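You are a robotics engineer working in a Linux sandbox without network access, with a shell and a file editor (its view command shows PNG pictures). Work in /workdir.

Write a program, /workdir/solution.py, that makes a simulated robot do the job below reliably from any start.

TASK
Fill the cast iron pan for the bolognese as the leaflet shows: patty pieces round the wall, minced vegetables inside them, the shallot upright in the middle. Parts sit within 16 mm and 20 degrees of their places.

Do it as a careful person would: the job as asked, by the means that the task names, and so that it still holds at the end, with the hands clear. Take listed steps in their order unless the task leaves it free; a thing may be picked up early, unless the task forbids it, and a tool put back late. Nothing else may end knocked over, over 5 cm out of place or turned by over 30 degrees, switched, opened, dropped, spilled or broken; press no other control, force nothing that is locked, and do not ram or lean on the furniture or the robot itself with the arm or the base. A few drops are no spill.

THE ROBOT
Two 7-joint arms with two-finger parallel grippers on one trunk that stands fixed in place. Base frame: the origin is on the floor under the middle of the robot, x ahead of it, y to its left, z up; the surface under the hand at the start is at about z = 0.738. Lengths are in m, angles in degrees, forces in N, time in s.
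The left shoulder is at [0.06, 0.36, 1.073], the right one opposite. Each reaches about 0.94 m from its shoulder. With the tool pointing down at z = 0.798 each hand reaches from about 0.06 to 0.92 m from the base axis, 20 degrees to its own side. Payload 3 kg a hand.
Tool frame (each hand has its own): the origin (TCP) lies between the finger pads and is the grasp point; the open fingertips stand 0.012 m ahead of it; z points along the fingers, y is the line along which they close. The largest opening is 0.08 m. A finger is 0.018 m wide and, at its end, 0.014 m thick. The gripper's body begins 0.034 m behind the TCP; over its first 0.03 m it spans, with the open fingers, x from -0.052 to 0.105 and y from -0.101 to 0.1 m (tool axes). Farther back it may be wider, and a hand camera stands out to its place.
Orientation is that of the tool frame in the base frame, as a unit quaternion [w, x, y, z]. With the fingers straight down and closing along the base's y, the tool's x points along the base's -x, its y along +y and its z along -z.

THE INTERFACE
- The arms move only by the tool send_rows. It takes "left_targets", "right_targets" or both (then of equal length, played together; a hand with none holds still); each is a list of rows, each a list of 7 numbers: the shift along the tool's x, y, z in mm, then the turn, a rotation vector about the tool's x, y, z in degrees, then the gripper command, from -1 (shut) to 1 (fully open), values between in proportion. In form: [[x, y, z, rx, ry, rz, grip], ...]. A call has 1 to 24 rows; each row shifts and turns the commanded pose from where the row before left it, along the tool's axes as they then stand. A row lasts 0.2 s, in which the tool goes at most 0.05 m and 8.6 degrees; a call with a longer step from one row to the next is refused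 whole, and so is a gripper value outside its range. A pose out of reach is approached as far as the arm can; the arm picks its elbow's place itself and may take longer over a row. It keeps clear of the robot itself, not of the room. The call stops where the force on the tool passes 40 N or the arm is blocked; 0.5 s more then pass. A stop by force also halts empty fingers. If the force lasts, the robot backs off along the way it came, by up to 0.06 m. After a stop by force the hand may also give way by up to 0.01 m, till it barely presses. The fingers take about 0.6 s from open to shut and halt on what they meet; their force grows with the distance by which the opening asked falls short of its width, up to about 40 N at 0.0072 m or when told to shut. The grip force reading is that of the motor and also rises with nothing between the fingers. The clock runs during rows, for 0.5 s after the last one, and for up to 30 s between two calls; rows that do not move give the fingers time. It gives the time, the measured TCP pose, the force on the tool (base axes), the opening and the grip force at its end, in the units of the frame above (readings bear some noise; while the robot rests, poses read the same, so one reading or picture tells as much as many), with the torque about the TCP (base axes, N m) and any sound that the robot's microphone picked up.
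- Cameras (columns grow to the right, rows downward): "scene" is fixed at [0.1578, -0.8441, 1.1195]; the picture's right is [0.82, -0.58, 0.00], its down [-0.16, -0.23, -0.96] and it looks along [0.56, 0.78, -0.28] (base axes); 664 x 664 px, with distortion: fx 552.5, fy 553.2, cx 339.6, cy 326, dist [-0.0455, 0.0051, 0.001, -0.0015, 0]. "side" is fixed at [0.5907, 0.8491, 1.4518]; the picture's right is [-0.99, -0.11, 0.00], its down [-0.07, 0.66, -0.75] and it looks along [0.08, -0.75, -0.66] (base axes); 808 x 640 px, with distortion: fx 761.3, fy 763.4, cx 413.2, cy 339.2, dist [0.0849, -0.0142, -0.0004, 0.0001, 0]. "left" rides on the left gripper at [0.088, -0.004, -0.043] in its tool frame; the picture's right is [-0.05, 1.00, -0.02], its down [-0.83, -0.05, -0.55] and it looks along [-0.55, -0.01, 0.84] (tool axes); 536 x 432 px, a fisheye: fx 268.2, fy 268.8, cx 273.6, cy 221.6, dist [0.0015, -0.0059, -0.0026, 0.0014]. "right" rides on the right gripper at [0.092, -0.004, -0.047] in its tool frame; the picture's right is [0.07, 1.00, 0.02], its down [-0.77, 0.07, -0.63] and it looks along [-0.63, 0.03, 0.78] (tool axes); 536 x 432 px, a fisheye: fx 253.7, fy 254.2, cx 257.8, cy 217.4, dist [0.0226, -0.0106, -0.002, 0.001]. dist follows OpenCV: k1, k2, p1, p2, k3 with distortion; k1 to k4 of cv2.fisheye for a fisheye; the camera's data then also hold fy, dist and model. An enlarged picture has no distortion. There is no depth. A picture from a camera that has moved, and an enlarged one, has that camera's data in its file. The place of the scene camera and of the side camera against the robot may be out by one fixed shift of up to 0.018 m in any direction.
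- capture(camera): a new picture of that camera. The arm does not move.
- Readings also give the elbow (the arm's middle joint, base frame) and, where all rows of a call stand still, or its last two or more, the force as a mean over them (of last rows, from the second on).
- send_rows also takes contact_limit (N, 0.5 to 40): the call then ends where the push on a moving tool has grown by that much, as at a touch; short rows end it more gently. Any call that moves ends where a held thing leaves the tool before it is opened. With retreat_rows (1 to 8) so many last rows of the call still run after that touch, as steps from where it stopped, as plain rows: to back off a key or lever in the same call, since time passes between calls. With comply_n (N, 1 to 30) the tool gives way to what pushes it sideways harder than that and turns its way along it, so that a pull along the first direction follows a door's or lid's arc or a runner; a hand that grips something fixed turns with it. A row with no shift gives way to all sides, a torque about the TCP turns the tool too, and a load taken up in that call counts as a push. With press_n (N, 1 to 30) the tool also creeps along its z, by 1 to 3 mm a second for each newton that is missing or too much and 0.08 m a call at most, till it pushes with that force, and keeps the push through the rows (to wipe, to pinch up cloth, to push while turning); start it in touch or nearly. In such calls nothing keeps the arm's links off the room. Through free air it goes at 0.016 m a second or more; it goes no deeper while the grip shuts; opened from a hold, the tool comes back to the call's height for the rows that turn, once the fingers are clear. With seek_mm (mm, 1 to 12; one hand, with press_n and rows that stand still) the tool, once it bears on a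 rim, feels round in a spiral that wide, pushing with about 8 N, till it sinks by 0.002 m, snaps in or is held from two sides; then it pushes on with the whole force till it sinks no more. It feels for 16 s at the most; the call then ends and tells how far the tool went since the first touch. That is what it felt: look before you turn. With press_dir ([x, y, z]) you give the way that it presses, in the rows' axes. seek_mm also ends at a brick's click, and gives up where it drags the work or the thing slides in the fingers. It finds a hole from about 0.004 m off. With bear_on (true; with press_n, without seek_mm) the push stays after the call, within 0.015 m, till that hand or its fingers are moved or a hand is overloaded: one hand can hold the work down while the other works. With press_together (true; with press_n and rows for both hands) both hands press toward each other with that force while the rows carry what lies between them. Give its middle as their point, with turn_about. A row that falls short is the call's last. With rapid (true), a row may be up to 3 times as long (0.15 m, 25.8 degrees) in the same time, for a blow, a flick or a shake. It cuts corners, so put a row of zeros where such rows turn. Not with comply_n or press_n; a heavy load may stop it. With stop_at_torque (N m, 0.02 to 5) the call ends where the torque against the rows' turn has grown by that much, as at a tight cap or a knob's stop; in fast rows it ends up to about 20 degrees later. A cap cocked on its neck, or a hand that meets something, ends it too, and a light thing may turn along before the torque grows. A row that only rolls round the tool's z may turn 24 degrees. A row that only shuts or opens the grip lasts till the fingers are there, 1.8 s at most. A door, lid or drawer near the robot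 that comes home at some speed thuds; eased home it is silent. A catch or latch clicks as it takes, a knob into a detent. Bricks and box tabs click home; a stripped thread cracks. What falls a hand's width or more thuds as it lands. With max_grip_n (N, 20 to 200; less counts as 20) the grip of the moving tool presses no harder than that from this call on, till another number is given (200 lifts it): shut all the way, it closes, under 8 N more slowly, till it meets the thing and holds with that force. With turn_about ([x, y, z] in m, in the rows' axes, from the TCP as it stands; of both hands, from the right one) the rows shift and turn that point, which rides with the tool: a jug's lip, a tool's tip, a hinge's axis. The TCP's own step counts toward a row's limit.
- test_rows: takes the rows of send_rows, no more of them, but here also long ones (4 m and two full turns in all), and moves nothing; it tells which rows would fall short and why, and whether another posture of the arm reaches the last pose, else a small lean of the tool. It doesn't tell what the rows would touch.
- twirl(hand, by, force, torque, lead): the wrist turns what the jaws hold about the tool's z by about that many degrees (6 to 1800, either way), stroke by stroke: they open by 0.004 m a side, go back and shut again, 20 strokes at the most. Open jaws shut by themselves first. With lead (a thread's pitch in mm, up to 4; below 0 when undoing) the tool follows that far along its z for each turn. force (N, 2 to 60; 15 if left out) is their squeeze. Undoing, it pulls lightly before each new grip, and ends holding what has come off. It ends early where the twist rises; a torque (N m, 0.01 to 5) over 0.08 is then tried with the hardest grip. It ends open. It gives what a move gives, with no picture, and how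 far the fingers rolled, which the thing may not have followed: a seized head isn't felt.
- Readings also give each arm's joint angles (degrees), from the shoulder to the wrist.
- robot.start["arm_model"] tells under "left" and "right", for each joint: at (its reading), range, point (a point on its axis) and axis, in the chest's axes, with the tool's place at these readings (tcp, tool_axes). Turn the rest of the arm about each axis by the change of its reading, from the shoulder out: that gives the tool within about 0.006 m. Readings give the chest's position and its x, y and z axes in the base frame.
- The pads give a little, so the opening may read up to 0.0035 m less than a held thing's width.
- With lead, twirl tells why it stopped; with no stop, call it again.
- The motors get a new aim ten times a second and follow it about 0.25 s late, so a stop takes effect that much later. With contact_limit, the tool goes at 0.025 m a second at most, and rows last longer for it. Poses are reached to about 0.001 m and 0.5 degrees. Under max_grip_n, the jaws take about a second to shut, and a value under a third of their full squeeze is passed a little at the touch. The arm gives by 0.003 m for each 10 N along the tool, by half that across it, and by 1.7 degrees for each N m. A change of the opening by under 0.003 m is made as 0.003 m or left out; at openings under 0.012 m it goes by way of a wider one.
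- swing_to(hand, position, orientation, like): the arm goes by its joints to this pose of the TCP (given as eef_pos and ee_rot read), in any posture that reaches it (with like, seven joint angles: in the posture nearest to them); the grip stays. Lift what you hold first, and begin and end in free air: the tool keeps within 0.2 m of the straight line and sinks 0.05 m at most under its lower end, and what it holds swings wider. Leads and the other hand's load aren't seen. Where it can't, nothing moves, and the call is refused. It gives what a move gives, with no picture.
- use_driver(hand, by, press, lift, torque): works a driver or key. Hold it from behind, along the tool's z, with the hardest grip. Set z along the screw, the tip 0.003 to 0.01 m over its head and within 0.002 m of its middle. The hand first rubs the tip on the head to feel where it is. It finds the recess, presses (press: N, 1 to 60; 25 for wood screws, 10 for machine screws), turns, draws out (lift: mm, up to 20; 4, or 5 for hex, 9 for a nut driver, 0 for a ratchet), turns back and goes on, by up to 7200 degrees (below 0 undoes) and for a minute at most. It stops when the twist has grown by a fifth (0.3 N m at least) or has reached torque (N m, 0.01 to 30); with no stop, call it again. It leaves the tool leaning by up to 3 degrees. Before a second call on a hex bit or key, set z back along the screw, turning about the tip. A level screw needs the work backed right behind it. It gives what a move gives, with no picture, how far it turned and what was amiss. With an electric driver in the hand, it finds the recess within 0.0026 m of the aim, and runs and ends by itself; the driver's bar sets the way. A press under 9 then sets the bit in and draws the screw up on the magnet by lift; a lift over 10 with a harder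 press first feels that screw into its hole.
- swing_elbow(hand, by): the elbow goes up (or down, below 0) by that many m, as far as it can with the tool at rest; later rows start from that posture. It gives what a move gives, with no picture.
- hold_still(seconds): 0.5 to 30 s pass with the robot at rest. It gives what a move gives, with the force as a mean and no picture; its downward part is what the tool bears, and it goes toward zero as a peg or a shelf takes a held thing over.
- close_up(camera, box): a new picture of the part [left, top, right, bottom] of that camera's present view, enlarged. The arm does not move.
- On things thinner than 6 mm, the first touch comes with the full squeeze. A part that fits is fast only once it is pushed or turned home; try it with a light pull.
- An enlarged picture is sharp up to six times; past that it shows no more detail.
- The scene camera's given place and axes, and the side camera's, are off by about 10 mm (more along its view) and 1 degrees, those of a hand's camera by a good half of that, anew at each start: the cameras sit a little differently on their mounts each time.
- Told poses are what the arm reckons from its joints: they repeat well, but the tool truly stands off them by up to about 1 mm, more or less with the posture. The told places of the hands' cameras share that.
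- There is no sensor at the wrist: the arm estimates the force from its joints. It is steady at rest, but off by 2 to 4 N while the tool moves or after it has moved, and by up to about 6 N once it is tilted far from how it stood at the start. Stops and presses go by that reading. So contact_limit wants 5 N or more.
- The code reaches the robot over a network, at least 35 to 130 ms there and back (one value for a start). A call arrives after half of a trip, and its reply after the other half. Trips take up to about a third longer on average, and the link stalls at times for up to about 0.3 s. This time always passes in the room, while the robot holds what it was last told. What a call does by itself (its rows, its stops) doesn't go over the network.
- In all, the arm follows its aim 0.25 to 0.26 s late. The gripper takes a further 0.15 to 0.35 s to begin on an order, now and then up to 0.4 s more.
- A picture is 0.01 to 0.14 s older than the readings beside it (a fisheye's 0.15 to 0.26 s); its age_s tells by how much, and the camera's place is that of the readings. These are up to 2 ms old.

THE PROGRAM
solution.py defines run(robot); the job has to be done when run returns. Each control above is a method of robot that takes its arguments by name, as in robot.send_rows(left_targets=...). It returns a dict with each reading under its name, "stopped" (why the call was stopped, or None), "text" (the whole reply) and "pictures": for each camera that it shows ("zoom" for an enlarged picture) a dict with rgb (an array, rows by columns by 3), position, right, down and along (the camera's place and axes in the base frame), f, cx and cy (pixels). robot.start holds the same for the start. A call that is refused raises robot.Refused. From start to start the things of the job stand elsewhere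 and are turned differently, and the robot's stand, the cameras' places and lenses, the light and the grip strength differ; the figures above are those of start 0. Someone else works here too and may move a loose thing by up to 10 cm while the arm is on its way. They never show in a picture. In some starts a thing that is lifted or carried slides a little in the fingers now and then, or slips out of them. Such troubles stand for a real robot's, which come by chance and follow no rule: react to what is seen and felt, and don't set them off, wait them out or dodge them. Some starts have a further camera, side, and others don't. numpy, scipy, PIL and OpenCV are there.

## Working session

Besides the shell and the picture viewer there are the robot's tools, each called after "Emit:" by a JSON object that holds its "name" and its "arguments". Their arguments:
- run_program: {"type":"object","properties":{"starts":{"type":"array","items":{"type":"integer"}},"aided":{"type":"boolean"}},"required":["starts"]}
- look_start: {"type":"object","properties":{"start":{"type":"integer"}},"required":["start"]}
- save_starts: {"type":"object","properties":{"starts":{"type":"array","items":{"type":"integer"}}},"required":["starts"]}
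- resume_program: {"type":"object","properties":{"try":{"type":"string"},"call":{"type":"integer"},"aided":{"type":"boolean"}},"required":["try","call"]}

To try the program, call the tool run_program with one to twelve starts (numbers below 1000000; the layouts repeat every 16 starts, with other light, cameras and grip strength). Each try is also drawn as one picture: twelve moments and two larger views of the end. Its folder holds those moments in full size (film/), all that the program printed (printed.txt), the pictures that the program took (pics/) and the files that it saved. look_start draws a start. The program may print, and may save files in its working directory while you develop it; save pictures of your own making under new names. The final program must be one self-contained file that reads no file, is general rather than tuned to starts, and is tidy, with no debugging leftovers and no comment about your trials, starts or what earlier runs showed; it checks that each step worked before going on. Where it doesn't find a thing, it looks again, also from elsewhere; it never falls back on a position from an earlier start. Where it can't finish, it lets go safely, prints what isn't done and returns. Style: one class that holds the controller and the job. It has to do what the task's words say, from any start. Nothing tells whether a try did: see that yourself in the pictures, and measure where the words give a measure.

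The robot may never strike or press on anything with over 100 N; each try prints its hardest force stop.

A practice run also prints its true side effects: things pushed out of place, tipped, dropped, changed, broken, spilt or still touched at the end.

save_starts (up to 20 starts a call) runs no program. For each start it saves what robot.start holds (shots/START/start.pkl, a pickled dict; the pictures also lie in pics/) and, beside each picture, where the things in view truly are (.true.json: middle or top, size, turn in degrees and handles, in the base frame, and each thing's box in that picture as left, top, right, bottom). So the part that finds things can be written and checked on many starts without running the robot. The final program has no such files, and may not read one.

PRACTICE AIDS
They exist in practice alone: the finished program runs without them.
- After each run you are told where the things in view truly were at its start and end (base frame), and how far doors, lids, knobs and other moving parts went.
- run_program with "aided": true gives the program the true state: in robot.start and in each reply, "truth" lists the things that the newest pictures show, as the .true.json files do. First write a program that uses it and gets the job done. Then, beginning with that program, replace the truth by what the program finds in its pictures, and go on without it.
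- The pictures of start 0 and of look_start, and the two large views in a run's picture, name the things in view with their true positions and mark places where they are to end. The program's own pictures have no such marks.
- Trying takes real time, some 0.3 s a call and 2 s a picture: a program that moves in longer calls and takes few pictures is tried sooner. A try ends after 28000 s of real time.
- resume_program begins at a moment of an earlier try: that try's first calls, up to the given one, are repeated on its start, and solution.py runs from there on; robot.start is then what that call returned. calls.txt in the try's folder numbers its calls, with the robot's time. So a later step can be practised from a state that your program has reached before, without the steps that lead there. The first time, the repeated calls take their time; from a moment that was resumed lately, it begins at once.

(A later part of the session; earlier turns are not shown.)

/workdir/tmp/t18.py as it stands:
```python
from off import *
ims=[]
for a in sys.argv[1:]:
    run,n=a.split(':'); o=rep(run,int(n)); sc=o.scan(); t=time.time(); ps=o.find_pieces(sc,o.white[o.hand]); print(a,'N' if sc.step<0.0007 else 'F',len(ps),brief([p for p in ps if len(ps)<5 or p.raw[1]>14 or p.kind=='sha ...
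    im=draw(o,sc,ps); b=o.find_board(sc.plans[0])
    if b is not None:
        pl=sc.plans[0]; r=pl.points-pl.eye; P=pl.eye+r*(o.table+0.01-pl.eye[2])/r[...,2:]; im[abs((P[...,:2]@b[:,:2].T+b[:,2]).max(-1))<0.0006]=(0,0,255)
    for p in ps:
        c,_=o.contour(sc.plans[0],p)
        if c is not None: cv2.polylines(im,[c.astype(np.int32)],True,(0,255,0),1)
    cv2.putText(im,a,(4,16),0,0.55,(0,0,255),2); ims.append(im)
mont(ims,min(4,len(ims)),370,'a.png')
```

Emit:
{"name": "run_program", "arguments": {"starts": [288,289,291,292,293,294,295,296,297,298,301,303]}}

```text
start 288: the program ran to its end; ended at 1193 s after 724 calls; force stops 0; side effects: none; picture: runs/024_start288/film.png
truly, at the start (base frame, m): cast iron pan middle [0.706, 0.001, 0.768], turned -88.0 degrees; patty piece middle [0.676, -0.286, 0.76], turned 136.0 degrees; patty piece middle [0.632, 0.413, 0.755], turned -105.0 degrees; patty piece middle [0.55, -0.251, 0.76], turned -131.0 degrees; patty piece middle [0.641, 0.331, 0.76], turned 45.0 degrees; patty piece middle [0.822, -0.355, 0.76], turned 151.0 degrees; patty piece middle [0.624, 0.263, 0.76], turned -9.0 degrees; patty piece middle [0.783, -0.475, 0.75], turned -161.0 degrees; patty piece middle [0.739, 0.45, 0.76], turned 69.0 degrees; patty piece middle [0.682, -0.412, 0.76], turned -92.0 degrees; patty piece middle [0.731, 0.291, 0.76], turned -134.0 degrees; minced carrot portion middle [0.684, -0.232, 0.759], turned -32.0 degrees; minced celery portion middle [0.915, 0.314, 0.759], turned -111.0 degrees; minced onion portion middle [0.607, -0.419, 0.759], turned -65.0 degrees; minced carrot portion middle [0.923, 0.416, 0.754], turned 1.0 degrees; minced celery portion middle [0.838, 0.167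, 0.753], turned 89.0 degrees
truly, at the end (base frame, m): cast iron pan middle [0.706, 0.001, 0.768], turned -88.0 degrees; patty piece middle [0.768, -0.081, 0.755], turned 155.0 degrees; patty piece middle [0.601, 0.029, 0.755], turned -114.0 degrees; patty piece middle [0.642, -0.087, 0.755], turned -121.0 degrees; patty piece middle [0.807, 0.023, 0.755], turned -10.0 degrees; patty piece middle [0.604, -0.034, 0.755], turned -89.0 degrees; patty piece middle [0.704, 0.101, 0.755], turned -29.0 degrees; patty piece middle [0.805, -0.03, 0.755], turned -111.0 degrees; patty piece middle [0.641, 0.084, 0.755], turned 70.0 degrees; patty piece middle [0.706, -0.106, 0.755], turned -72.0 degrees; patty piece middle [0.76, 0.089, 0.755], turned -157.0 degrees; minced carrot portion middle [0.705, -0.046, 0.754], turned -23.0 degrees; minced celery portion middle [0.662, 0.023, 0.754], turned 9.0 degrees; minced onion portion middle [0.665, -0.023, 0.754], turned -26.0 degrees; minced carrot portion middle [0.923, 0.416, 0.754], turned 1.0 degrees; minced celery portion middle [0.78, 0.05, 0.759], turned 116.0 degrees
Trying again: the celery slipped from the fingers
Trying again: no piece can be brought to an open place
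Trying again: no piece can be brought to an open place
Trying again: no piece can be brought to an open place
Trying again: no piece can be brought to an open place
Trying again: no piece can be brought to an open place
Trying again: no piece can be brought to an open place
Trying again: no piece can be brought to an open place
Trying again: no piece can be brought to an open place
Trying again: no piece can be brought to an open place
Trying again: no piece can be brought to an open place
Trying again: no piece can be brought to an open place
Not done: the pan still lacks 1 patty, 1 celery, 1 carrot, 1 shallot

start 289: the program ran to its end; ended at 1121 s after 709 calls; force stops 0; side effects: none; picture: runs/024_start289/film.png
truly, at the start (base frame, m): cast iron pan middle [0.658, -0.195, 0.777], turned -94.0 degrees; patty piece middle [0.525, -0.611, 0.768], turned 64.0 degrees; patty piece middle [0.565, 0.025, 0.768], turned -136.0 degrees; patty piece middle [0.64, -0.556, 0.768], turned 100.0 degrees; patty piece middle [0.527, 0.108, 0.768], turned -143.0 degrees; patty piece middle [0.672, -0.647, 0.768], turned 25.0 degrees; patty piece middle [0.648, 0.088, 0.768], turned -171.0 degrees; patty piece middle [0.777, -0.621, 0.768], turned 51.0 degrees; patty piece middle [0.642, 0.161, 0.768], turned -108.0 degrees; patty piece middle [0.639, -0.445, 0.768], turned -126.0 degrees; patty piece middle [0.628, 0.238, 0.768], turned 72.0 degrees; minced carrot portion middle [0.821, -0.488, 0.767], turned -32.0 degrees; minced celery portion middle [0.727, 0.066, 0.767], turned 15.0 degrees; minced onion portion middle [0.808, -0.546, 0.767], turned -22.0 degrees; minced carrot portion middle [0.745, -0.543, 0.767], turned 46.0 degrees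; minced celery portion middle [0.861, 0.127, 0.757], turned -175.0 degrees
truly, at the end (base frame, m): cast iron pan middle [0.658, -0.195, 0.777], turned -94.0 degrees; patty piece middle [0.728, -0.113, 0.763], turned -5.0 degrees; patty piece middle [0.559, -0.156, 0.763], turned -155.0 degrees; patty piece middle [0.715, -0.282, 0.763], turned 129.0 degrees; patty piece middle [0.668, -0.087, 0.763], turned -172.0 degrees; patty piece middle [0.759, -0.234, 0.763], turned 75.0 degrees; patty piece middle [0.592, -0.274, 0.763], turned 128.0 degrees; patty piece middle [0.652, -0.297, 0.763], turned 61.0 degrees; patty piece middle [0.557, -0.22, 0.763], turned -138.0 degrees; patty piece middle [0.762, -0.17, 0.763], turned -145.0 degrees; patty piece middle [0.603, -0.104, 0.763], turned 52.0 degrees; minced carrot portion middle [0.662, -0.146, 0.762], turned 38.0 degrees; minced celery portion middle [0.621, -0.167, 0.762], turned -15.0 degrees; minced onion portion middle [0.702, -0.172, 0.762], turned 18.0 degrees; minced carrot portion middle [0.657, -0.242, 0.762], turned 75.0 degrees; minced celery portion middle [0.7, -0.22, 0.762], turned -175.0 degrees
The pan is filled.

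start 291: the program ran to its end; ended at 1295 s after 864 calls; force stops 0; side effects: none; picture: runs/024_start291/film.png
truly, at the start (base frame, m): cast iron pan middle [0.739, -0.146, 0.761], turned -72.0 degrees; patty piece middle [0.632, -0.492, 0.754], turned 66.0 degrees; patty piece middle [0.524, 0.265, 0.754], turned 94.0 degrees; patty piece middle [0.711, -0.587, 0.754], turned -117.0 degrees; patty piece middle [0.556, 0.127, 0.754], turned 108.0 degrees; patty piece middle [0.905, -0.491, 0.754], turned 128.0 degrees; patty piece middle [0.55, 0.022, 0.749], turned -157.0 degrees; patty piece middle [0.718, -0.501, 0.754], turned -160.0 degrees; patty piece middle [0.668, 0.27, 0.754], turned -86.0 degrees; patty piece middle [0.637, -0.446, 0.754], turned -113.0 degrees; patty piece middle [0.664, 0.089, 0.754], turned -55.0 degrees; minced carrot portion middle [0.786, 0.214, 0.753], turned 33.0 degrees; minced celery portion middle [0.844, -0.461, 0.753], turned 28.0 degrees; minced onion portion middle [0.738, -0.35, 0.748], turned -93.0 degrees; minced carrot portion middle [0.718, 0.271, 0.753], turned -180.0 degrees; minced celery portion middle [0.793, -0.539, 0.753], turned 21.0 degrees
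truly, at the end (base frame, m): cast iron pan middle [0.739, -0.146, 0.761], turned -72.0 degrees; patty piece middle [0.66, -0.204, 0.749], turned 86.0 degrees; patty piece middle [0.71, -0.24, 0.749], turned 45.0 degrees; patty piece middle [0.77, -0.24, 0.749], turned -87.0 degrees; patty piece middle [0.657, -0.089, 0.749], turned 99.0 degrees; patty piece middle [0.817, -0.089, 0.749], turned 177.0 degrees; patty piece middle [0.705, -0.051, 0.749], turned -148.0 degrees; patty piece middle [0.766, -0.052, 0.749], turned -130.0 degrees; patty piece middle [0.639, -0.147, 0.749], turned -124.0 degrees; patty piece middle [0.838, -0.145, 0.749], turned -13.0 degrees; patty piece middle [0.82, -0.205, 0.749], turned -75.0 degrees; minced carrot portion middle [0.726, -0.103, 0.748], turned 5.0 degrees; minced celery portion middle [0.694, -0.137, 0.748], turned 158.0 degrees; minced onion portion middle [0.706, -0.183, 0.748], turned 36.0 degrees; minced carrot portion middle [0.752, -0.188, 0.748], turned 155.0 degrees; minced celery portion middle [0.78, -0.154, 0.748], turned 52.0 degrees
The pan is filled.

start 292: the program ran to its end; ended at 1095 s after 725 calls; force stops 0; side effects: none; picture: runs/024_start292/film.png
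truly, at the start (base frame, m): cast iron pan middle [0.684, 0.041, 0.773], turned -81.0 degrees; patty piece middle [0.561, -0.186, 0.767], turned 86.0 degrees; patty piece middle [0.606, 0.418, 0.767], turned 78.0 degrees; patty piece middle [0.608, -0.412, 0.767], turned 63.0 degrees; patty piece middle [0.588, 0.373, 0.767], turned -98.0 degrees; patty piece middle [0.887, -0.255, 0.756], turned -60.0 degrees; patty piece middle [0.639, 0.264, 0.767], turned 22.0 degrees; patty piece middle [0.66, -0.408, 0.767], turned -82.0 degrees; patty piece middle [0.673, 0.379, 0.767], turned -81.0 degrees; patty piece middle [0.787, -0.308, 0.767], turned 176.0 degrees; patty piece middle [0.661, 0.456, 0.767], turned 3.0 degrees; minced carrot portion middle [0.76, -0.375, 0.766], turned -129.0 degrees; minced celery portion middle [0.788, -0.243, 0.766], turned 105.0 degrees; minced onion portion middle [0.8, 0.286, 0.766], turned 96.0 degrees; minced carrot portion middle [0.839, 0.523, 0.766], turned -97.0 degrees; minced celery portion middle [0.781, -0.173, 0.766], turned 41.0 degrees
truly, at the end (base frame, m): cast iron pan middle [0.684, 0.041, 0.773], turned -81.0 degrees; patty piece middle [0.589, 0.055, 0.761], turned 106.0 degrees; patty piece middle [0.614, 0.104, 0.761], turned 47.0 degrees; patty piece middle [0.75, -0.028, 0.761], turned 143.0 degrees; patty piece middle [0.725, 0.125, 0.761], turned -68.0 degrees; patty piece middle [0.638, -0.048, 0.761], turned 168.0 degrees; patty piece middle [0.667, 0.133, 0.761], turned 12.0 degrees; patty piece middle [0.596, -0.005, 0.761], turned -42.0 degrees; patty piece middle [0.766, 0.081, 0.761], turned -130.0 degrees; patty piece middle [0.698, -0.055, 0.761], turned -164.0 degrees; patty piece middle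 [0.773, 0.025, 0.761], turned -107.0 degrees; minced carrot portion middle [0.689, -0.003, 0.76], turned -99.0 degrees; minced celery portion middle [0.723, 0.023, 0.76], turned 125.0 degrees; minced onion portion middle [0.649, 0.012, 0.76], turned 75.0 degrees; minced carrot portion middle [0.676, 0.08, 0.76], turned -37.0 degrees; minced celery portion middle [0.643, 0.053, 0.76], turned 64.0 degrees
The pan is filled.

start 293: the program ran to its end; ended at 1140 s after 725 calls; force stops 0; side effects: none; picture: runs/024_start293/film.png
truly, at the start (base frame, m): cast iron pan middle [0.669, -0.013, 0.766], turned -83.0 degrees; patty piece middle [0.847, -0.302, 0.759], turned -84.0 degrees; patty piece middle [0.535, 0.372, 0.759], turned -62.0 degrees; patty piece middle [0.704, -0.41, 0.759], turned 122.0 degrees; patty piece middle [0.514, 0.278, 0.759], turned -54.0 degrees; patty piece middle [0.656, -0.374, 0.759], turned 44.0 degrees; patty piece middle [0.554, 0.208, 0.759], turned -61.0 degrees; patty piece middle [0.615, -0.41, 0.759], turned -37.0 degrees; patty piece middle [0.647, 0.386, 0.759], turned 20.0 degrees; patty piece middle [0.891, -0.368, 0.759], turned 172.0 degrees; patty piece middle [0.639, 0.204, 0.759], turned -118.0 degrees; minced carrot portion middle [0.743, 0.426, 0.758], turned 3.0 degrees; minced celery portion middle [0.703, -0.332, 0.758], turned 83.0 degrees; minced onion portion middle [0.727, -0.225, 0.758], turned -59.0 degrees; minced carrot portion middle [0.8, 0.415, 0.758], turned 105.0 degrees; minced celery portion middle [0.789, 0.234, 0.758], turned 174.0 degrees
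truly, at the end (base frame, m): cast iron pan middle [0.669, -0.013, 0.766], turned -83.0 degrees; patty piece middle [0.765, -0.03, 0.754], turned -63.0 degrees; patty piece middle [0.574, 0.003, 0.754], turned -102.0 degrees; patty piece middle [0.735, -0.081, 0.754], turned 153.0 degrees; patty piece middle [0.654, 0.078, 0.754], turned -85.0 degrees; patty piece middle [0.623, -0.098, 0.754], turned 74.0 degrees; patty piece middle [0.604, 0.056, 0.754], turned -81.0 degrees; patty piece middle [0.584, -0.056, 0.754], turned 2.0 degrees; patty piece middle [0.713, 0.068, 0.754], turned -41.0 degrees; patty piece middle [0.681, -0.108, 0.754], turned 132.0 degrees; patty piece middle [0.757, 0.027, 0.754], turned -168.0 degrees; minced carrot portion middle [0.674, -0.056, 0.753], turned -38.0 degrees; minced celery portion middle [0.708, -0.03, 0.753], turned 113.0 degrees; minced onion portion middle [0.704, 0.014, 0.753], turned -86.0 degrees; minced carrot portion middle [0.662, 0.029, 0.753], turned 75.0 degrees; minced celery portion middle [0.629, 0.002, 0.753], turned 143.0 degrees
The pan is filled.

start 294: the program ran to its end; ended at 1490 s after 1002 calls; force stops 0; side effects: none; picture: runs/024_start294/film.png
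truly, at the start (base frame, m): cast iron pan middle [0.687, -0.111, 0.772], turned -77.0 degrees; patty piece middle [0.599, -0.327, 0.763], turned 64.0 degrees; patty piece middle [0.698, 0.135, 0.763], turned 95.0 degrees; patty piece middle [0.65, -0.365, 0.763], turned -151.0 degrees; patty piece middle [0.654, 0.278, 0.763], turned 42.0 degrees; patty piece middle [0.638, -0.424, 0.763], turned 40.0 degrees; patty piece middle [0.597, 0.179, 0.763], turned 131.0 degrees; patty piece middle [0.79, -0.557, 0.763], turned 83.0 degrees; patty piece middle [0.739, 0.306, 0.763], turned 163.0 degrees; patty piece middle [0.696, -0.424, 0.763], turned -84.0 degrees; patty piece middle [0.765, 0.163, 0.763], turned 80.0 degrees; minced carrot portion middle [0.813, -0.469, 0.762], turned -166.0 degrees; minced celery portion middle [0.672, -0.543, 0.762], turned -46.0 degrees; minced onion portion middle [0.628, -0.545, 0.762], turned 56.0 degrees; minced carrot portion middle [0.924, 0.185, 0.752], turned -17.0 degrees; minced celery portion middle [0.816, 0.325, 0.762], turned 54.0 degrees
truly, at the end (base frame, m): cast iron pan middle [0.687, -0.111, 0.772], turned -77.0 degrees; patty piece middle [0.644, -0.207, 0.759], turned 94.0 degrees; patty piece middle [0.582, -0.102, 0.759], turned 46.0 degrees; patty piece middle [0.764, -0.182, 0.759], turned -101.0 degrees; patty piece middle [0.607, -0.041, 0.759], turned 11.0 degrees; patty piece middle [0.708, -0.215, 0.759], turned 101.0 degrees; patty piece middle [0.662, -0.006, 0.759], turned 120.0 degrees; patty piece middle [0.596, -0.166, 0.759], turned 33.0 degrees; patty piece middle [0.727, -0.014, 0.759], turned 144.0 degrees; patty piece middle [0.791, -0.123, 0.759], turned -55.0 degrees; patty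 piece middle [0.777, -0.057, 0.759], turned 60.0 degrees; minced carrot portion middle [0.695, -0.158, 0.758], turned -136.0 degrees; minced celery portion middle [0.731, -0.126, 0.758], turned -7.0 degrees; minced onion portion middle [0.655, -0.147, 0.758], turned 96.0 degrees; minced carrot portion middle [0.675, -0.066, 0.758], turned -36.0 degrees; minced celery portion middle [0.637, -0.098, 0.758], turned 13.0 degrees
The pan is filled.

start 295: the program ran to its end; ended at 1070 s after 714 calls; force stops 0; side effects: none; picture: runs/024_start295/film.png
truly, at the start (base frame, m): cast iron pan middle [0.632, -0.036, 0.772], turned -92.0 degrees; patty piece middle [0.442, -0.429, 0.765], turned 124.0 degrees; patty piece middle [0.547, 0.417, 0.765], turned -58.0 degrees; patty piece middle [0.701, -0.404, 0.765], turned -176.0 degrees; patty piece middle [0.636, 0.398, 0.765], turned -89.0 degrees; patty piece middle [0.552, -0.289, 0.765], turned 161.0 degrees; patty piece middle [0.625, 0.355, 0.765], turned 6.0 degrees; patty piece middle [0.666, -0.326, 0.765], turned 76.0 degrees; patty piece middle [0.605, 0.206, 0.765], turned -134.0 degrees; patty piece middle [0.539, -0.227, 0.765], turned -17.0 degrees; patty piece middle [0.523, 0.306, 0.765], turned -65.0 degrees; minced carrot portion middle [0.789, -0.328, 0.764], turned 99.0 degrees; minced celery portion middle [0.578, -0.363, 0.764], turned 177.0 degrees; minced onion portion middle [0.569, -0.448, 0.764], turned 5.0 degrees; minced carrot portion middle [0.735, 0.436, 0.755], turned -17.0 degrees; minced celery portion middle [0.826, 0.363, 0.764], turned -141.0 degrees
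truly, at the end (base frame, m): cast iron pan middle [0.632, -0.036, 0.772], turned -92.0 degrees; patty piece middle [0.577, -0.11, 0.761], turned 155.0 degrees; patty piece middle [0.723, -0.014, 0.761], turned 133.0 degrees; patty piece middle [0.63, -0.131, 0.761], turned -145.0 degrees; patty piece middle [0.69, 0.034, 0.761], turned -110.0 degrees; patty piece middle [0.719, -0.07, 0.761], turned -97.0 degrees; patty piece middle [0.582, 0.038, 0.761], turned -24.0 degrees; patty piece middle [0.684, -0.114, 0.761], turned 115.0 degrees; patty piece middle [0.546, -0.005, 0.761], turned -154.0 degrees; patty piece middle [0.546, -0.061, 0.761], turned -6.0 degrees; patty piece middle [0.638, 0.053, 0.761], turned -105.0 degrees; minced carrot portion middle [0.631, -0.078, 0.76], turned 99.0 degrees; minced celery portion middle [0.669, -0.059, 0.76], turned -113.0 degrees; minced onion portion middle [0.597, -0.057, 0.76], turned 45.0 degrees; minced carrot portion middle [0.638, 0.004, 0.76], turned -57.0 degrees; minced celery portion middle [0.598, -0.015, 0.76], turned 179.0 degrees
Trying again: the patty is no longer where it was seen
The pan is filled.

start 296: the program ran to its end; ended at 1150 s after 759 calls; force stops 0; side effects: none; picture: runs/024_start296/film.png
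truly, at the start (base frame, m): cast iron pan middle [0.683, -0.066, 0.769], turned -84.0 degrees; patty piece middle [0.543, -0.299, 0.761], turned 41.0 degrees; patty piece middle [0.655, 0.384, 0.761], turned -82.0 degrees; patty piece middle [0.504, -0.483, 0.761], turned -59.0 degrees; patty piece middle [0.679, 0.254, 0.761], turned -69.0 degrees; patty piece middle [0.6, -0.442, 0.761], turned -104.0 degrees; patty piece middle [0.616, 0.182, 0.761], turned -139.0 degrees; patty piece middle [0.589, -0.495, 0.761], turned -90.0 degrees; patty piece middle [0.752, 0.282, 0.761], turned 67.0 degrees; patty piece middle [0.733, -0.525, 0.761], turned 87.0 degrees; patty piece middle [0.707, 0.194, 0.761], turned 61.0 degrees; minced carrot portion middle [0.515, -0.332, 0.76], turned -32.0 degrees; minced celery portion middle [0.614, -0.362, 0.76], turned -178.0 degrees; minced onion portion middle [0.826, -0.397, 0.75], turned 14.0 degrees; minced carrot portion middle [0.862, 0.162, 0.76], turned -157.0 degrees; minced celery portion middle [0.848, 0.314, 0.76], turned 22.0 degrees
truly, at the end (base frame, m): cast iron pan middle [0.683, -0.066, 0.769], turned -84.0 degrees; patty piece middle [0.631, -0.154, 0.756], turned 51.0 degrees; patty piece middle [0.615, 0.012, 0.756], turned -113.0 degrees; patty piece middle [0.751, -0.141, 0.756], turned 23.0 degrees; patty piece middle [0.584, -0.047, 0.756], turned -99.0 degrees; patty piece middle [0.692, -0.166, 0.756], turned -53.0 degrees; patty piece middle [0.671, 0.036, 0.756], turned -159.0 degrees; patty piece middle [0.784, -0.087, 0.756], turned 10.0 degrees; patty piece middle [0.735, 0.025, 0.756], turned 46.0 degrees; patty piece middle [0.591, -0.107, 0.756], turned 126.0 degrees; patty piece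 middle [0.772, -0.026, 0.756], turned 30.0 degrees; minced carrot portion middle [0.686, -0.11, 0.755], turned 19.0 degrees; minced celery portion middle [0.721, -0.083, 0.755], turned -158.0 degrees; minced onion portion middle [0.646, -0.094, 0.755], turned -24.0 degrees; minced carrot portion middle [0.679, -0.021, 0.755], turned -58.0 degrees; minced celery portion middle [0.641, -0.047, 0.755], turned -7.0 degrees
The pan is filled.

start 297: the program ran to its end; ended at 1239 s after 822 calls; force stops 0; side effects: none; picture: runs/024_start297/film.png
truly, at the start (base frame, m): cast iron pan middle [0.724, -0.046, 0.771], turned -81.0 degrees; patty piece middle [0.67, -0.263, 0.764], turned -126.0 degrees; patty piece middle [0.669, 0.296, 0.764], turned 53.0 degrees; patty piece middle [0.848, -0.383, 0.764], turned 163.0 degrees; patty piece middle [0.551, 0.259, 0.764], turned 93.0 degrees; patty piece middle [0.662, -0.472, 0.764], turned 155.0 degrees; patty piece middle [0.662, 0.155, 0.764], turned 111.0 degrees; patty piece middle [0.778, -0.281, 0.764], turned 142.0 degrees; patty piece middle [0.559, 0.141, 0.764], turned 114.0 degrees; patty piece middle [0.673, -0.377, 0.764], turned -35.0 degrees; patty piece middle [0.635, 0.395, 0.764], turned 159.0 degrees; minced carrot portion middle [0.759, -0.483, 0.763], turned 93.0 degrees; minced celery portion middle [0.919, -0.257, 0.763], turned -79.0 degrees; minced onion portion middle [0.854, -0.455, 0.763], turned 8.0 degrees; minced carrot portion middle [0.751, 0.455, 0.753], turned -5.0 degrees; minced celery portion middle [0.794, 0.175, 0.763], turned 142.0 degrees
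truly, at the end (base frame, m): cast iron pan middle [0.724, -0.046, 0.771], turned -81.0 degrees; patty piece middle [0.821, -0.064, 0.759], turned 134.0 degrees; patty piece middle [0.77, 0.043, 0.759], turned 34.0 degrees; patty piece middle [0.634, -0.091, 0.759], turned 33.0 degrees; patty piece middle [0.627, -0.03, 0.759], turned 65.0 degrees; patty piece middle [0.678, -0.135, 0.759], turned -175.0 degrees; patty piece middle [0.812, -0.002, 0.759], turned -139.0 degrees; patty piece middle [0.74, -0.145, 0.759], turned 153.0 degrees; patty piece middle [0.709, 0.054, 0.759], turned 104.0 degrees; patty piece middle [0.797, -0.118, 0.759], turned -15.0 degrees; patty piece middle [0.652, 0.026, 0.759], turned 119.0 degrees; minced carrot portion middle [0.73, -0.091, 0.758], turned 125.0 degrees; minced celery portion middle [0.767, -0.062, 0.758], turned -79.0 degrees; minced onion portion middle [0.691, -0.074, 0.758], turned -12.0 degrees; minced carrot portion middle [0.717, -0.002, 0.758], turned -35.0 degrees; minced celery portion middle [0.682, -0.031, 0.758], turned 112.0 degrees
The pan is filled.

start 298: the program ran to its end; ended at 1121 s after 736 calls; force stops 0; side effects: none; picture: runs/024_start298/film.png
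truly, at the start (base frame, m): cast iron pan middle [0.684, -0.076, 0.772], turned -89.0 degrees; patty piece middle [0.685, -0.378, 0.764], turned 12.0 degrees; patty piece middle [0.62, 0.344, 0.764], turned 147.0 degrees; patty piece middle [0.469, -0.41, 0.764], turned -129.0 degrees; patty piece middle [0.713, 0.144, 0.764], turned -58.0 degrees; patty piece middle [0.623, -0.3, 0.764], turned -48.0 degrees; patty piece middle [0.616, 0.134, 0.764], turned 122.0 degrees; patty piece middle [0.553, -0.492, 0.764], turned -107.0 degrees; patty piece middle [0.588, 0.165, 0.764], turned 117.0 degrees; patty piece middle [0.529, -0.311, 0.764], turned 56.0 degrees; patty piece middle [0.687, 0.357, 0.764], turned -94.0 degrees; minced carrot portion middle [0.854, 0.145, 0.763], turned -35.0 degrees; minced celery portion middle [0.737, -0.456, 0.763], turned -61.0 degrees; minced onion portion middle [0.756, 0.246, 0.763], turned -10.0 degrees; minced carrot portion middle [0.687, -0.467, 0.763], turned -34.0 degrees; minced celery portion middle [0.864, 0.317, 0.763], turned 1.0 degrees
truly, at the end (base frame, m): cast iron pan middle [0.684, -0.076, 0.772], turned -89.0 degrees; patty piece middle [0.779, -0.107, 0.76], turned 31.0 degrees; patty piece middle [0.739, 0.003, 0.76], turned 86.0 degrees; patty piece middle [0.591, -0.111, 0.76], turned -88.0 degrees; patty piece middle [0.59, -0.05, 0.76], turned -98.0 degrees; patty piece middle [0.686, -0.177, 0.76], turned -16.0 degrees; patty piece middle [0.68, 0.02, 0.76], turned 122.0 degrees; patty piece middle [0.743, -0.157, 0.76], turned 4.0 degrees; patty piece middle [0.777, -0.045, 0.76], turned 28.0 degrees; patty piece middle [0.626, -0.158, 0.76], turned 65.0 degrees; patty piece middle [0.625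, -0.002, 0.76], turned -134.0 degrees; minced carrot portion middle [0.682, -0.034, 0.759], turned 45.0 degrees; minced celery portion middle [0.723, -0.1, 0.759], turned -21.0 degrees; minced onion portion middle [0.723, -0.057, 0.759], turned -33.0 degrees; minced carrot portion middle [0.685, -0.123, 0.759], turned 16.0 degrees; minced celery portion middle [0.645, -0.056, 0.759], turned 101.0 degrees
The pan is filled.

start 301: the program ran to its end; ended at 1098 s after 740 calls; force stops 0; side effects: none; picture: runs/024_start301/film.png
truly, at the start (base frame, m): cast iron pan middle [0.662, -0.061, 0.76], turned -85.0 degrees; patty piece middle [0.652, -0.302, 0.753], turned -151.0 degrees; patty piece middle [0.621, 0.336, 0.753], turned 163.0 degrees; patty piece middle [0.62, -0.431, 0.753], turned 54.0 degrees; patty piece middle [0.553, 0.188, 0.753], turned -27.0 degrees; patty piece middle [0.577, -0.496, 0.753], turned 106.0 degrees; patty piece middle [0.676, 0.177, 0.753], turned 113.0 degrees; patty piece middle [0.793, -0.314, 0.753], turned 53.0 degrees; patty piece middle [0.65, 0.225, 0.753], turned -68.0 degrees; patty piece middle [0.652, -0.481, 0.753], turned 18.0 degrees; patty piece middle [0.479, 0.224, 0.743], turned 12.0 degrees; minced carrot portion middle [0.576, -0.339, 0.752], turned 100.0 degrees; minced celery portion middle [0.78, -0.427, 0.752], turned -153.0 degrees; minced onion portion middle [0.842, -0.402, 0.752], turned 93.0 degrees; minced carrot portion middle [0.762, 0.17, 0.752], turned 112.0 degrees; minced celery portion middle [0.816, 0.262, 0.742], turned -154.0 degrees
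truly, at the end (base frame, m): cast iron pan middle [0.662, -0.061, 0.76], turned -85.0 degrees; patty piece middle [0.671, -0.154, 0.748], turned -141.0 degrees; patty piece middle [0.712, 0.022, 0.748], turned 94.0 degrees; patty piece middle [0.614, -0.143, 0.748], turned 94.0 degrees; patty piece middle [0.569, -0.041, 0.748], turned -26.0 degrees; patty piece middle [0.575, -0.099, 0.748], turned 136.0 degrees; patty piece middle [0.598, 0.011, 0.748], turned 103.0 degrees; patty piece middle [0.755, -0.082, 0.748], turned 73.0 degrees; patty piece middle [0.748, -0.023, 0.748], turned -148.0 degrees; patty piece middle [0.725, -0.132, 0.748], turned 48.0 degrees; patty piece middle [0.652, 0.034, 0.748], turned -49.0 degrees; minced carrot portion middle [0.666, -0.104, 0.747], turned 120.0 degrees; minced celery portion middle [0.7, -0.08, 0.747], turned -121.0 degrees; minced onion portion middle [0.629, -0.086, 0.747], turned -7.0 degrees; minced carrot portion middle [0.658, -0.017, 0.747], turned 95.0 degrees; minced celery portion middle [0.624, -0.044, 0.747], turned -114.0 degrees
The pan is filled.

start 303: the program ran to its end; ended at 1095 s after 746 calls; force stops 0; side effects: none; picture: runs/024_start303/film.png
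truly, at the start (base frame, m): cast iron pan middle [0.697, 0.0, 0.758], turned -92.0 degrees; patty piece middle [0.8, -0.322, 0.751], turned 132.0 degrees; patty piece middle [0.632, 0.376, 0.751], turned 16.0 degrees; patty piece middle [0.889, -0.359, 0.751], turned -69.0 degrees; patty piece middle [0.69, 0.311, 0.751], turned -149.0 degrees; patty piece middle [0.633, -0.421, 0.751], turned 60.0 degrees; patty piece middle [0.547, 0.207, 0.746], turned 122.0 degrees; patty piece middle [0.822, -0.205, 0.751], turned 10.0 degrees; patty piece middle [0.59, 0.313, 0.751], turned 53.0 degrees; patty piece middle [0.668, -0.381, 0.751], turned 52.0 degrees; patty piece middle [0.608, 0.238, 0.751], turned -170.0 degrees; minced carrot portion middle [0.786, 0.347, 0.751], turned -170.0 degrees; minced celery portion middle [0.732, -0.301, 0.751], turned -10.0 degrees; minced onion portion middle [0.88, -0.268, 0.751], turned 42.0 degrees; minced carrot portion middle [0.736, 0.486, 0.74], turned -155.0 degrees; minced celery portion middle [0.807, 0.388, 0.751], turned -69.0 degrees
truly, at the end (base frame, m): cast iron pan middle [0.697, 0.0, 0.758], turned -92.0 degrees; patty piece middle [0.602, -0.027, 0.746], turned 163.0 degrees; patty piece middle [0.698, 0.094, 0.746], turned -23.0 degrees; patty piece middle [0.787, -0.034, 0.746], turned -60.0 degrees; patty piece middle [0.755, 0.076, 0.746], turned -169.0 degrees; patty piece middle [0.749, -0.081, 0.746], turned 120.0 degrees; patty piece middle [0.606, 0.032, 0.746], turned 30.0 degrees; patty piece middle [0.692, -0.099, 0.746], turned -19.0 degrees; patty piece middle [0.643, 0.08, 0.746], turned 13.0 degrees; patty piece middle [0.636, -0.077, 0.746], turned 72.0 degrees; patty piece middle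 [0.789, 0.026, 0.746], turned 70.0 degrees; minced carrot portion middle [0.697, 0.041, 0.745], turned -170.0 degrees; minced celery portion middle [0.732, -0.024, 0.745], turned 10.0 degrees; minced onion portion middle [0.657, -0.02, 0.745], turned -128.0 degrees; minced carrot portion middle [0.693, -0.043, 0.745], turned 166.0 degrees; minced celery portion middle [0.659, 0.022, 0.745], turned -99.0 degrees
Trying again: the patty is no longer where it was seen
The pan is filled.
```

```bash
cd /workdir; grep -n "slipped" -B8 -A8 runs/024_start288/log.txt | cut -c1-620; echo; grep -c LOOK runs/024_start294/log.txt; grep "TAKE" runs/024_start294/log.txt | cut -c1-130 | tail -9; grep LOOK runs/024_start294/log.txt | head -45 | cut -c1-60 | awk '{printf "%s%s ", $1,$4}'
```

```text
117-[896] CARRY 29.9:1.3 29.9:1.8
118-[903] LOOK d66 F 0.7s ce(0.662,0.024 z4.0 t9 D0.7) ca(0.706,-0.045 z3.4 t5 D1.0) on(0.744,0.025 z2.9 t3 D1.0) pa(0.703,0.103 z4.3 t5 D1.0) pa(0.644,-0.085 z3.9 t1 D1.2) pa(0.603,0.030 z4.2 t5 D1.2) pa(0.605,-0.032 z3.8 t3 D1.2) on(0.665,-0.022 z2.5 t3 D1.3) pa(0.640,0.084 z4.4 t6 D1.3) pa(0.766,0.088 z4.1 t5 D1.3) pa(0.770,-0.082 z3.7 t2 D1.3) pa(0.707,-0.104 z3.8 t4 D1.3) pa(0.807,-0.029 z3.6 t1 D1.6) pa(0.802,0.038 z3.8 t3 D1.7)
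119-[915] LOOK d67 N 0.2s ce(0.838,0.167 z4.0 t25 D1.0) sh(0.846,0.224 z9.9 t0 D1.2)
120-[915] TAKE left celery [0.838 0.167 0.753] t25 -> [ 0.745 -0.022  0.754] cost 20.4 slack 12 lean 21/9 rise 9.3/10.5
121-[932] CREEP [ 2.9 -3.8 32.4] [0.2 0.  0.6] 0.3 [0.4, 1.2, 2.4]
122-[940] PINCH 30.0 38.9:0.0 36.0:0.0 33.1:0.0 30.2:1.7 30.2:1.7m True
123-[944] ELBOW left [ 31.  67. -25.  52.   2.  60.  60.] [ 26.  65. -14.  52.  -9.  60.  64.] None [-0.1 -0.4 -0.1] 1.3
124-[958] CARRY 30.2:1.4 29.9:0.0 29.9:0.0m 29.9:0.1 29.9:0.1m
125:[958] PRINT Trying again: the celery slipped from the fingers
126-[972] LOOK d69 F 1.8s ce(0.661,0.024 z4.2 t11 D1.1) pa(0.706,-0.105 z4.1 t3 D1.2) pa(0.805,0.024 z4.0 t6 D1.2) pa(0.703,0.104 z3.8 t2 D1.3) pa(0.806,-0.030 z4.0 t2 D1.4) pa(0.769,-0.082 z4.1 t5 D1.4) pa(0.601,0.031 z4.0 t4 D1.4) pa(0.760,0.090 z4.1 t6 D1.5) ca(0.703,-0.046 z3.5 t19 D1.6) pa(0.603,-0.033 z3.8 t2 D1.6) pa(0.641,-0.085 z4.2 t4 D1.6) ce(0.781,0.054 z9.9 t32 D1.6) on(0.741,0.024 z1.8 t30 D3.2) on(0.665,-0.023 z3.3 t8 D3.2)
127-[994] LOOK d70 N 0.4s on(0.742,0.022 z3.6 t3 D0.9) pa(0.759,0.090 z3.9 t6 D1.4) pa(0.805,0.024 z4.0 t6 D1.4) ce(0.779,0.051 z8.7 t87 D1.2)
128-[1008] LOOK d71 N 0.3s pa(0.806,0.023 z3.8 t6 D1.1) ce(0.780,0.051 z8.8 t88 D1.5)
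129-[1008] PRINT Trying again: no piece can be brought to an open place
130-[1023] LOOK d72 N 1.5s on(0.741,0.023 z3.2 t2 D0.7) pa(0.805,0.024 z3.6 t6 D1.1) pa(0.805,-0.030 z3.7 t4 D1.3) ce(0.780,0.051 z8.6 t89 D1.4)
131-[1023] PRINT Trying again: no piece can be brought to an open place
132-[1039] LOOK d73 N 0.5s on(0.741,0.023 z3.0 t7 D0.7) pa(0.805,0.024 z3.7 t4 D1.1) pa(0.805,-0.030 z3.9 t4 D1.3) ce(0.779,0.050 z8.2 t86 D1.5)
133-[1039] PRINT Trying again: no piece can be brought to an open place

83
[605] TAKE left patty [0.765 0.162 0.763] t0 -> [ 0.776 -0.058  0.758] cost 11.6 slack 12 lean 30/30 rise 9.5/10.5
[673] TAKE left celery [0.817 0.325 0.762] t0 -> [ 0.64  -0.097  0.757] cost 2.1 slack 12 lean 0/0 rise 6.0/7.0
[733] TAKE right carrot [ 0.812 -0.468  0.762] t0 -> [ 0.695 -0.157  0.757] cost 2.0 slack 12 lean 0/0 rise 6.0/7.0
[791] TAKE right celery [ 0.671 -0.541  0.762] t0 -> [ 0.73  -0.125  0.757] cost 2.2 slack 12 lean 0/0 rise 6.0/7.0
[857] TAKE right onion [ 0.628 -0.543  0.762] t0 -> [ 0.65  -0.143  0.757] cost 7.3 slack 12 lean 0/0 rise 9.5/14.5
[914] TAKE left onion [0.815 0.09  0.762] t0 -> [ 0.719 -0.079  0.757] cost 7.9 slack 12 lean 12/12 rise 9.5/10.5
[975] TAKE left carrot [0.924 0.185 0.752] t0 -> [ 0.466 -0.101  0.752] cost 30.3 slack 12 lean 36/36 rise 9.5/10.5
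[1359] TAKE right carrot [ 0.464 -0.1    0.752] t0 -> [ 0.675 -0.065  0.757] cost 8.3 slack 12 lean 12/12 rise 6.0/7.0
[1418] TAKE left shallot [0.89  0.301 0.776] t0 -> [ 0.685 -0.111  0.771] cost 5.7 slack 12 lean 30/30 rise 9.5/10.5
[90]F [100]F [113]F [121]F [132]F [146]F [156]F [164]N [203]F [212]N [250]F [264]N [300]F [309]N [348]F [357]N [393]F [408]N [446]F [460]N [500]F [510]N [545]F [559]N [596]F [605]N [642]F [659]F [673]N [716]F [733]N [781]F [791]N [847]F [857]N [900]F [914]N [962]F [975]N [1036]F [1056]F [1068]F [1075]F [1084]F [1092]F 
```

```bash
cd /workdir/tmp; export OMP_NUM_THREADS=1 OPENBLAS_NUM_THREADS=1; awk -F'[][]' '$2>960 && $2<1365' ../runs/024_start294/log.txt | cut -c1-170 | head -14; grep "\[13[45].\] LOOK" ../runs/024_start294/log.txt | cut -c1-150;  ls ../runs/024_start288 | grep "d06[6-9]\|d07[01]"; awk '$2>938 && $2<973' ../runs/024_start288/calls.txt | cut -c1-160; python3 t18.py 024_start288:66 024_start288:67 024_start288:69 024_start288:70 024_start288:71 024_start288:72 024_start294:71 024_start294:72 | cut -c1-200
```

```text
[962] LOOK d69 F 1.9s on(0.719,-0.081 z3.1 t3 D0.8) ce(0.731,-0.126 z4.8 t5 D0.9) ca(0.696,-0.158 z4.9 t4 D0.9) ce(0.638,-0.098 z3.6 t6 D0.9) pa(0.644,-0.209 z5.5 t2 D1.2
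[975] LOOK d70 N 0.1s ca(0.924,0.185 z-0.3 t3 D1.2)
[975] TAKE left carrot [0.924 0.185 0.752] t0 -> [ 0.466 -0.101  0.752] cost 30.3 slack 12 lean 36/36 rise 9.5/10.5
[986] CREEP [ 0.5 -0.3 33.3] [ 0.   0.2 -0.2] 0.2 [0.1, 1.7, 1.9]
[1002] PINCH 30.1 39.6:0.0 36.7:0.0 33.8:0.1 31.0:0.6 31.0:0.8m 30.2:1.3 30.2:1.4m True
[1011] ELBOW left [  -2.   72.   23.   54.  -25.   23. -181.] [   4.   70.   12.   55.   -7.   21. -190.] None [-0.1  0.3  0.1] 1.4
[1026] CREEP [-0.2  0.1 28.2] [-0.7 -0.4 -0.3] 0.2 [0.9, 2.3, 2.6]
[1030] CARRY 30.2:0.8 30.2:1.0m 30.2:1.1 30.2:1.1m
[1036] LOOK d73 F 6.4s ce(0.639,-0.098 z4.8 t6 D1.0) ca(0.465,-0.102 z0.3 t7 D1.6) pa(0.597,-0.166 z7.8 t21 D2.2) sh(0.580,-0.103 z4.8 t0 D1.9) sh(0.604,-0.043 z4.9 t0 D2
[1056] LOOK d74 F 4.6s ce(0.637,-0.097 z5.5 t1 D0.7) on(0.654,-0.148 z5.8 t2 D1.0) ca(0.464,-0.101 z-0.1 t3 D1.3) pa(0.596,-0.165 z5.4 t9 D1.7) pa(0.607,-0.041 z5.2 t7 D1
[1068] LOOK d75 F 0.8s ce(0.729,-0.125 z5.4 t1 D0.6) ca(0.694,-0.157 z5.6 t1 D0.6) ce(0.637,-0.097 z5.8 t10 D0.9) pa(0.594,-0.165 z6.2 t2 D1.0) on(0.654,-0.147 z5.3 t2 D1
[1075] LOOK d76 F 0.9s 
[1084] LOOK d77 F 1.0s 
[1092] LOOK d78 F 0.1s 
[1344] LOOK d110 F 3.9s on(0.655,-0.148 z4.1 t3 D0.9) ce(0.638,-0.097 z4.0 t5 D1.1) ca(0.464,-0.101 z-0.4 t3 D1.4) pa(0.597,-0.165 z4.1 t4 D1.4) pa(0.
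[1359] LOOK d111 N 0.1s ca(0.464,-0.100 z0.1 t6 D0.8)
d066_scan.pkl
d067_scan.pkl
d068_piece.pkl
d069_scan.pkl
d070_scan.pkl
d071_scan.pkl
614 939.0 s hold_still
615 940.0 s hold_still
616 941.8 s send_rows
617 943.4 s send_rows
618 944.5 s swing_elbow
619 947.5 s send_rows
620 948.5 s hold_still
621 949.6 s hold_still
622 950.6 s hold_still
623 951.7 s hold_still
624 952.8 s hold_still
625 953.8 s hold_still
626 954.9 s hold_still
627 955.9 s hold_still
628 957.0 s hold_still
629 958.1 s hold_still
630 962.7 s send_rows
631 967.1 s send_rows
632 968.7 s hold_still
633 968.7 s close_up
634 970.1 s send_rows
635 971.6 s hold_still
636 971.7 s close_up
024_start288:66 F 14 
024_start288:67 N 2 ce(0.838,0.167 z4.0 t25 D1.0) sh(0.846,0.224 z9.9 t0 D1.2)
024_start288:69 F 14 ca(0.703,-0.046 z3.5 t19 D1.6) ce(0.781,0.054 z9.9 t32 D1.6) on(0.741,0.024 z1.8 t30 D3.2)
024_start288:70 N 4 on(0.742,0.022 z3.6 t3 D0.9) pa(0.759,0.090 z3.9 t6 D1.4) pa(0.805,0.024 z4.0 t6 D1.4) ce(0.779,0.051 z8.7 t87 D1.2)
024_start288:71 N 2 pa(0.806,0.023 z3.8 t6 D1.1) ce(0.780,0.051 z8.8 t88 D1.5)
024_start288:72 N 4 on(0.741,0.023 z3.2 t2 D0.7) pa(0.805,0.024 z3.6 t6 D1.1) pa(0.805,-0.030 z3.7 t4 D1.3) ce(0.780,0.051 z8.6 t89 D1.4)Traceback (most recent call last):
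  File "/workdir/tmp/t18.py", line 4, in <module>
    run,n=a.split(':'); o=rep(run,int(n)); sc=o.scan(); t=time.time(); ps=o.find_pieces(sc,o.white[o.hand]); print(a,'N' if sc.step<0.0007 else 'F',len(ps),brief([p for p in ps if len(ps)<5 or p.raw[1]>14 or p.kind=='shallot']))
                                              ~~~~~~^^
  File "/workdir/tmp/off.py", line 52, in scan
    def scan(s): return s.stereo(s.views,s.d['middle'],s.d['half'],s.d['step'])
                                         ~~~^^^^^^^^^^
KeyError: 'middle'
```

View /workdir/tmp/a.png

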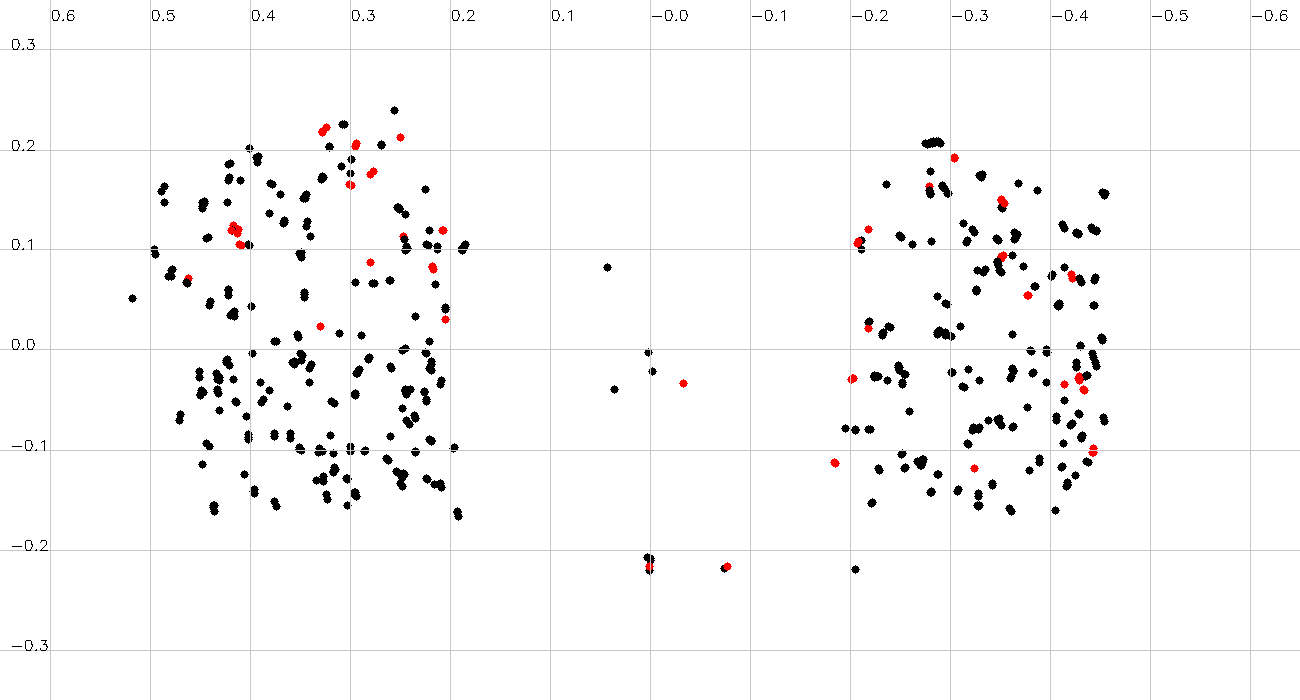

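```bash
cd /workdir/tmp; export OMP_NUM_THREADS=1 OPENBLAS_NUM_THREADS=1; python3 t18.py 024_start288:66 024_start288:67 024_start288:69 024_start288:70 024_start288:71 024_start294:73 024_start294:74 024_start294:75 024_start294:110 | cut -c1-250 | tail -4; grep "LOOK d7[345]\|LOOK d110" ../runs/024_start294/log.txt
```

```text
024_start294:73 F 6 pa(0.597,-0.166 z7.8 t21 D2.2) sh(0.580,-0.103 z4.8 t0 D1.9) sh(0.604,-0.043 z4.9 t0 D2.1)
024_start294:74 F 6 sh(0.579,-0.102 z5.0 t0 D1.6)
024_start294:75 F 13 
024_start294:110 F 6 
[1036] LOOK d73 F 6.4s ce(0.639,-0.098 z4.8 t6 D1.0) ca(0.465,-0.102 z0.3 t7 D1.6) pa(0.597,-0.166 z7.8 t21 D2.2) sh(0.580,-0.103 z4.8 t0 D1.9) sh(0.604,-0.043 z4.9 t0 D2.1) pa(0.646,-0.209 z4.9 t2 D3.0)
[1056] LOOK d74 F 4.6s ce(0.637,-0.097 z5.5 t1 D0.7) on(0.654,-0.148 z5.8 t2 D1.0) ca(0.464,-0.101 z-0.1 t3 D1.3) pa(0.596,-0.165 z5.4 t9 D1.7) pa(0.607,-0.041 z5.2 t7 D1.5) sh(0.579,-0.102 z5.0 t0 D1.6)
[1068] LOOK d75 F 0.8s ce(0.729,-0.125 z5.4 t1 D0.6) ca(0.694,-0.157 z5.6 t1 D0.6) ce(0.637,-0.097 z5.8 t10 D0.9) pa(0.594,-0.165 z6.2 t2 D1.0) on(0.654,-0.147 z5.3 t2 D1.0) on(0.717,-0.080 z5.2 t3 D1.0) pa(0.642,-0.207 z6.0 t0 D1.0) pa(0.604,-0.040 z5.8 t3 D1.1) pa(0.791,-0.121 z5.3 t4 D1.4) pa(0.765,-0.181 z5.7 t2 D1.4) pa(0.705,-0.217 z5.6 t4 D1.5) pa(0.661,-0.006 z5.5 t2 D1.6) pa(0.776,-0.056 z5.0 t5 D1.9)
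[1344] LOOK d110 F 3.9s on(0.655,-0.148 z4.1 t3 D0.9) ce(0.638,-0.097 z4.0 t5 D1.1) ca(0.464,-0.101 z-0.4 t3 D1.4) pa(0.597,-0.165 z4.1 t4 D1.4) pa(0.608,-0.039 z4.0 t11 D1.7) pa(0.582,-0.102 z3.6 t4 D1.7)
```

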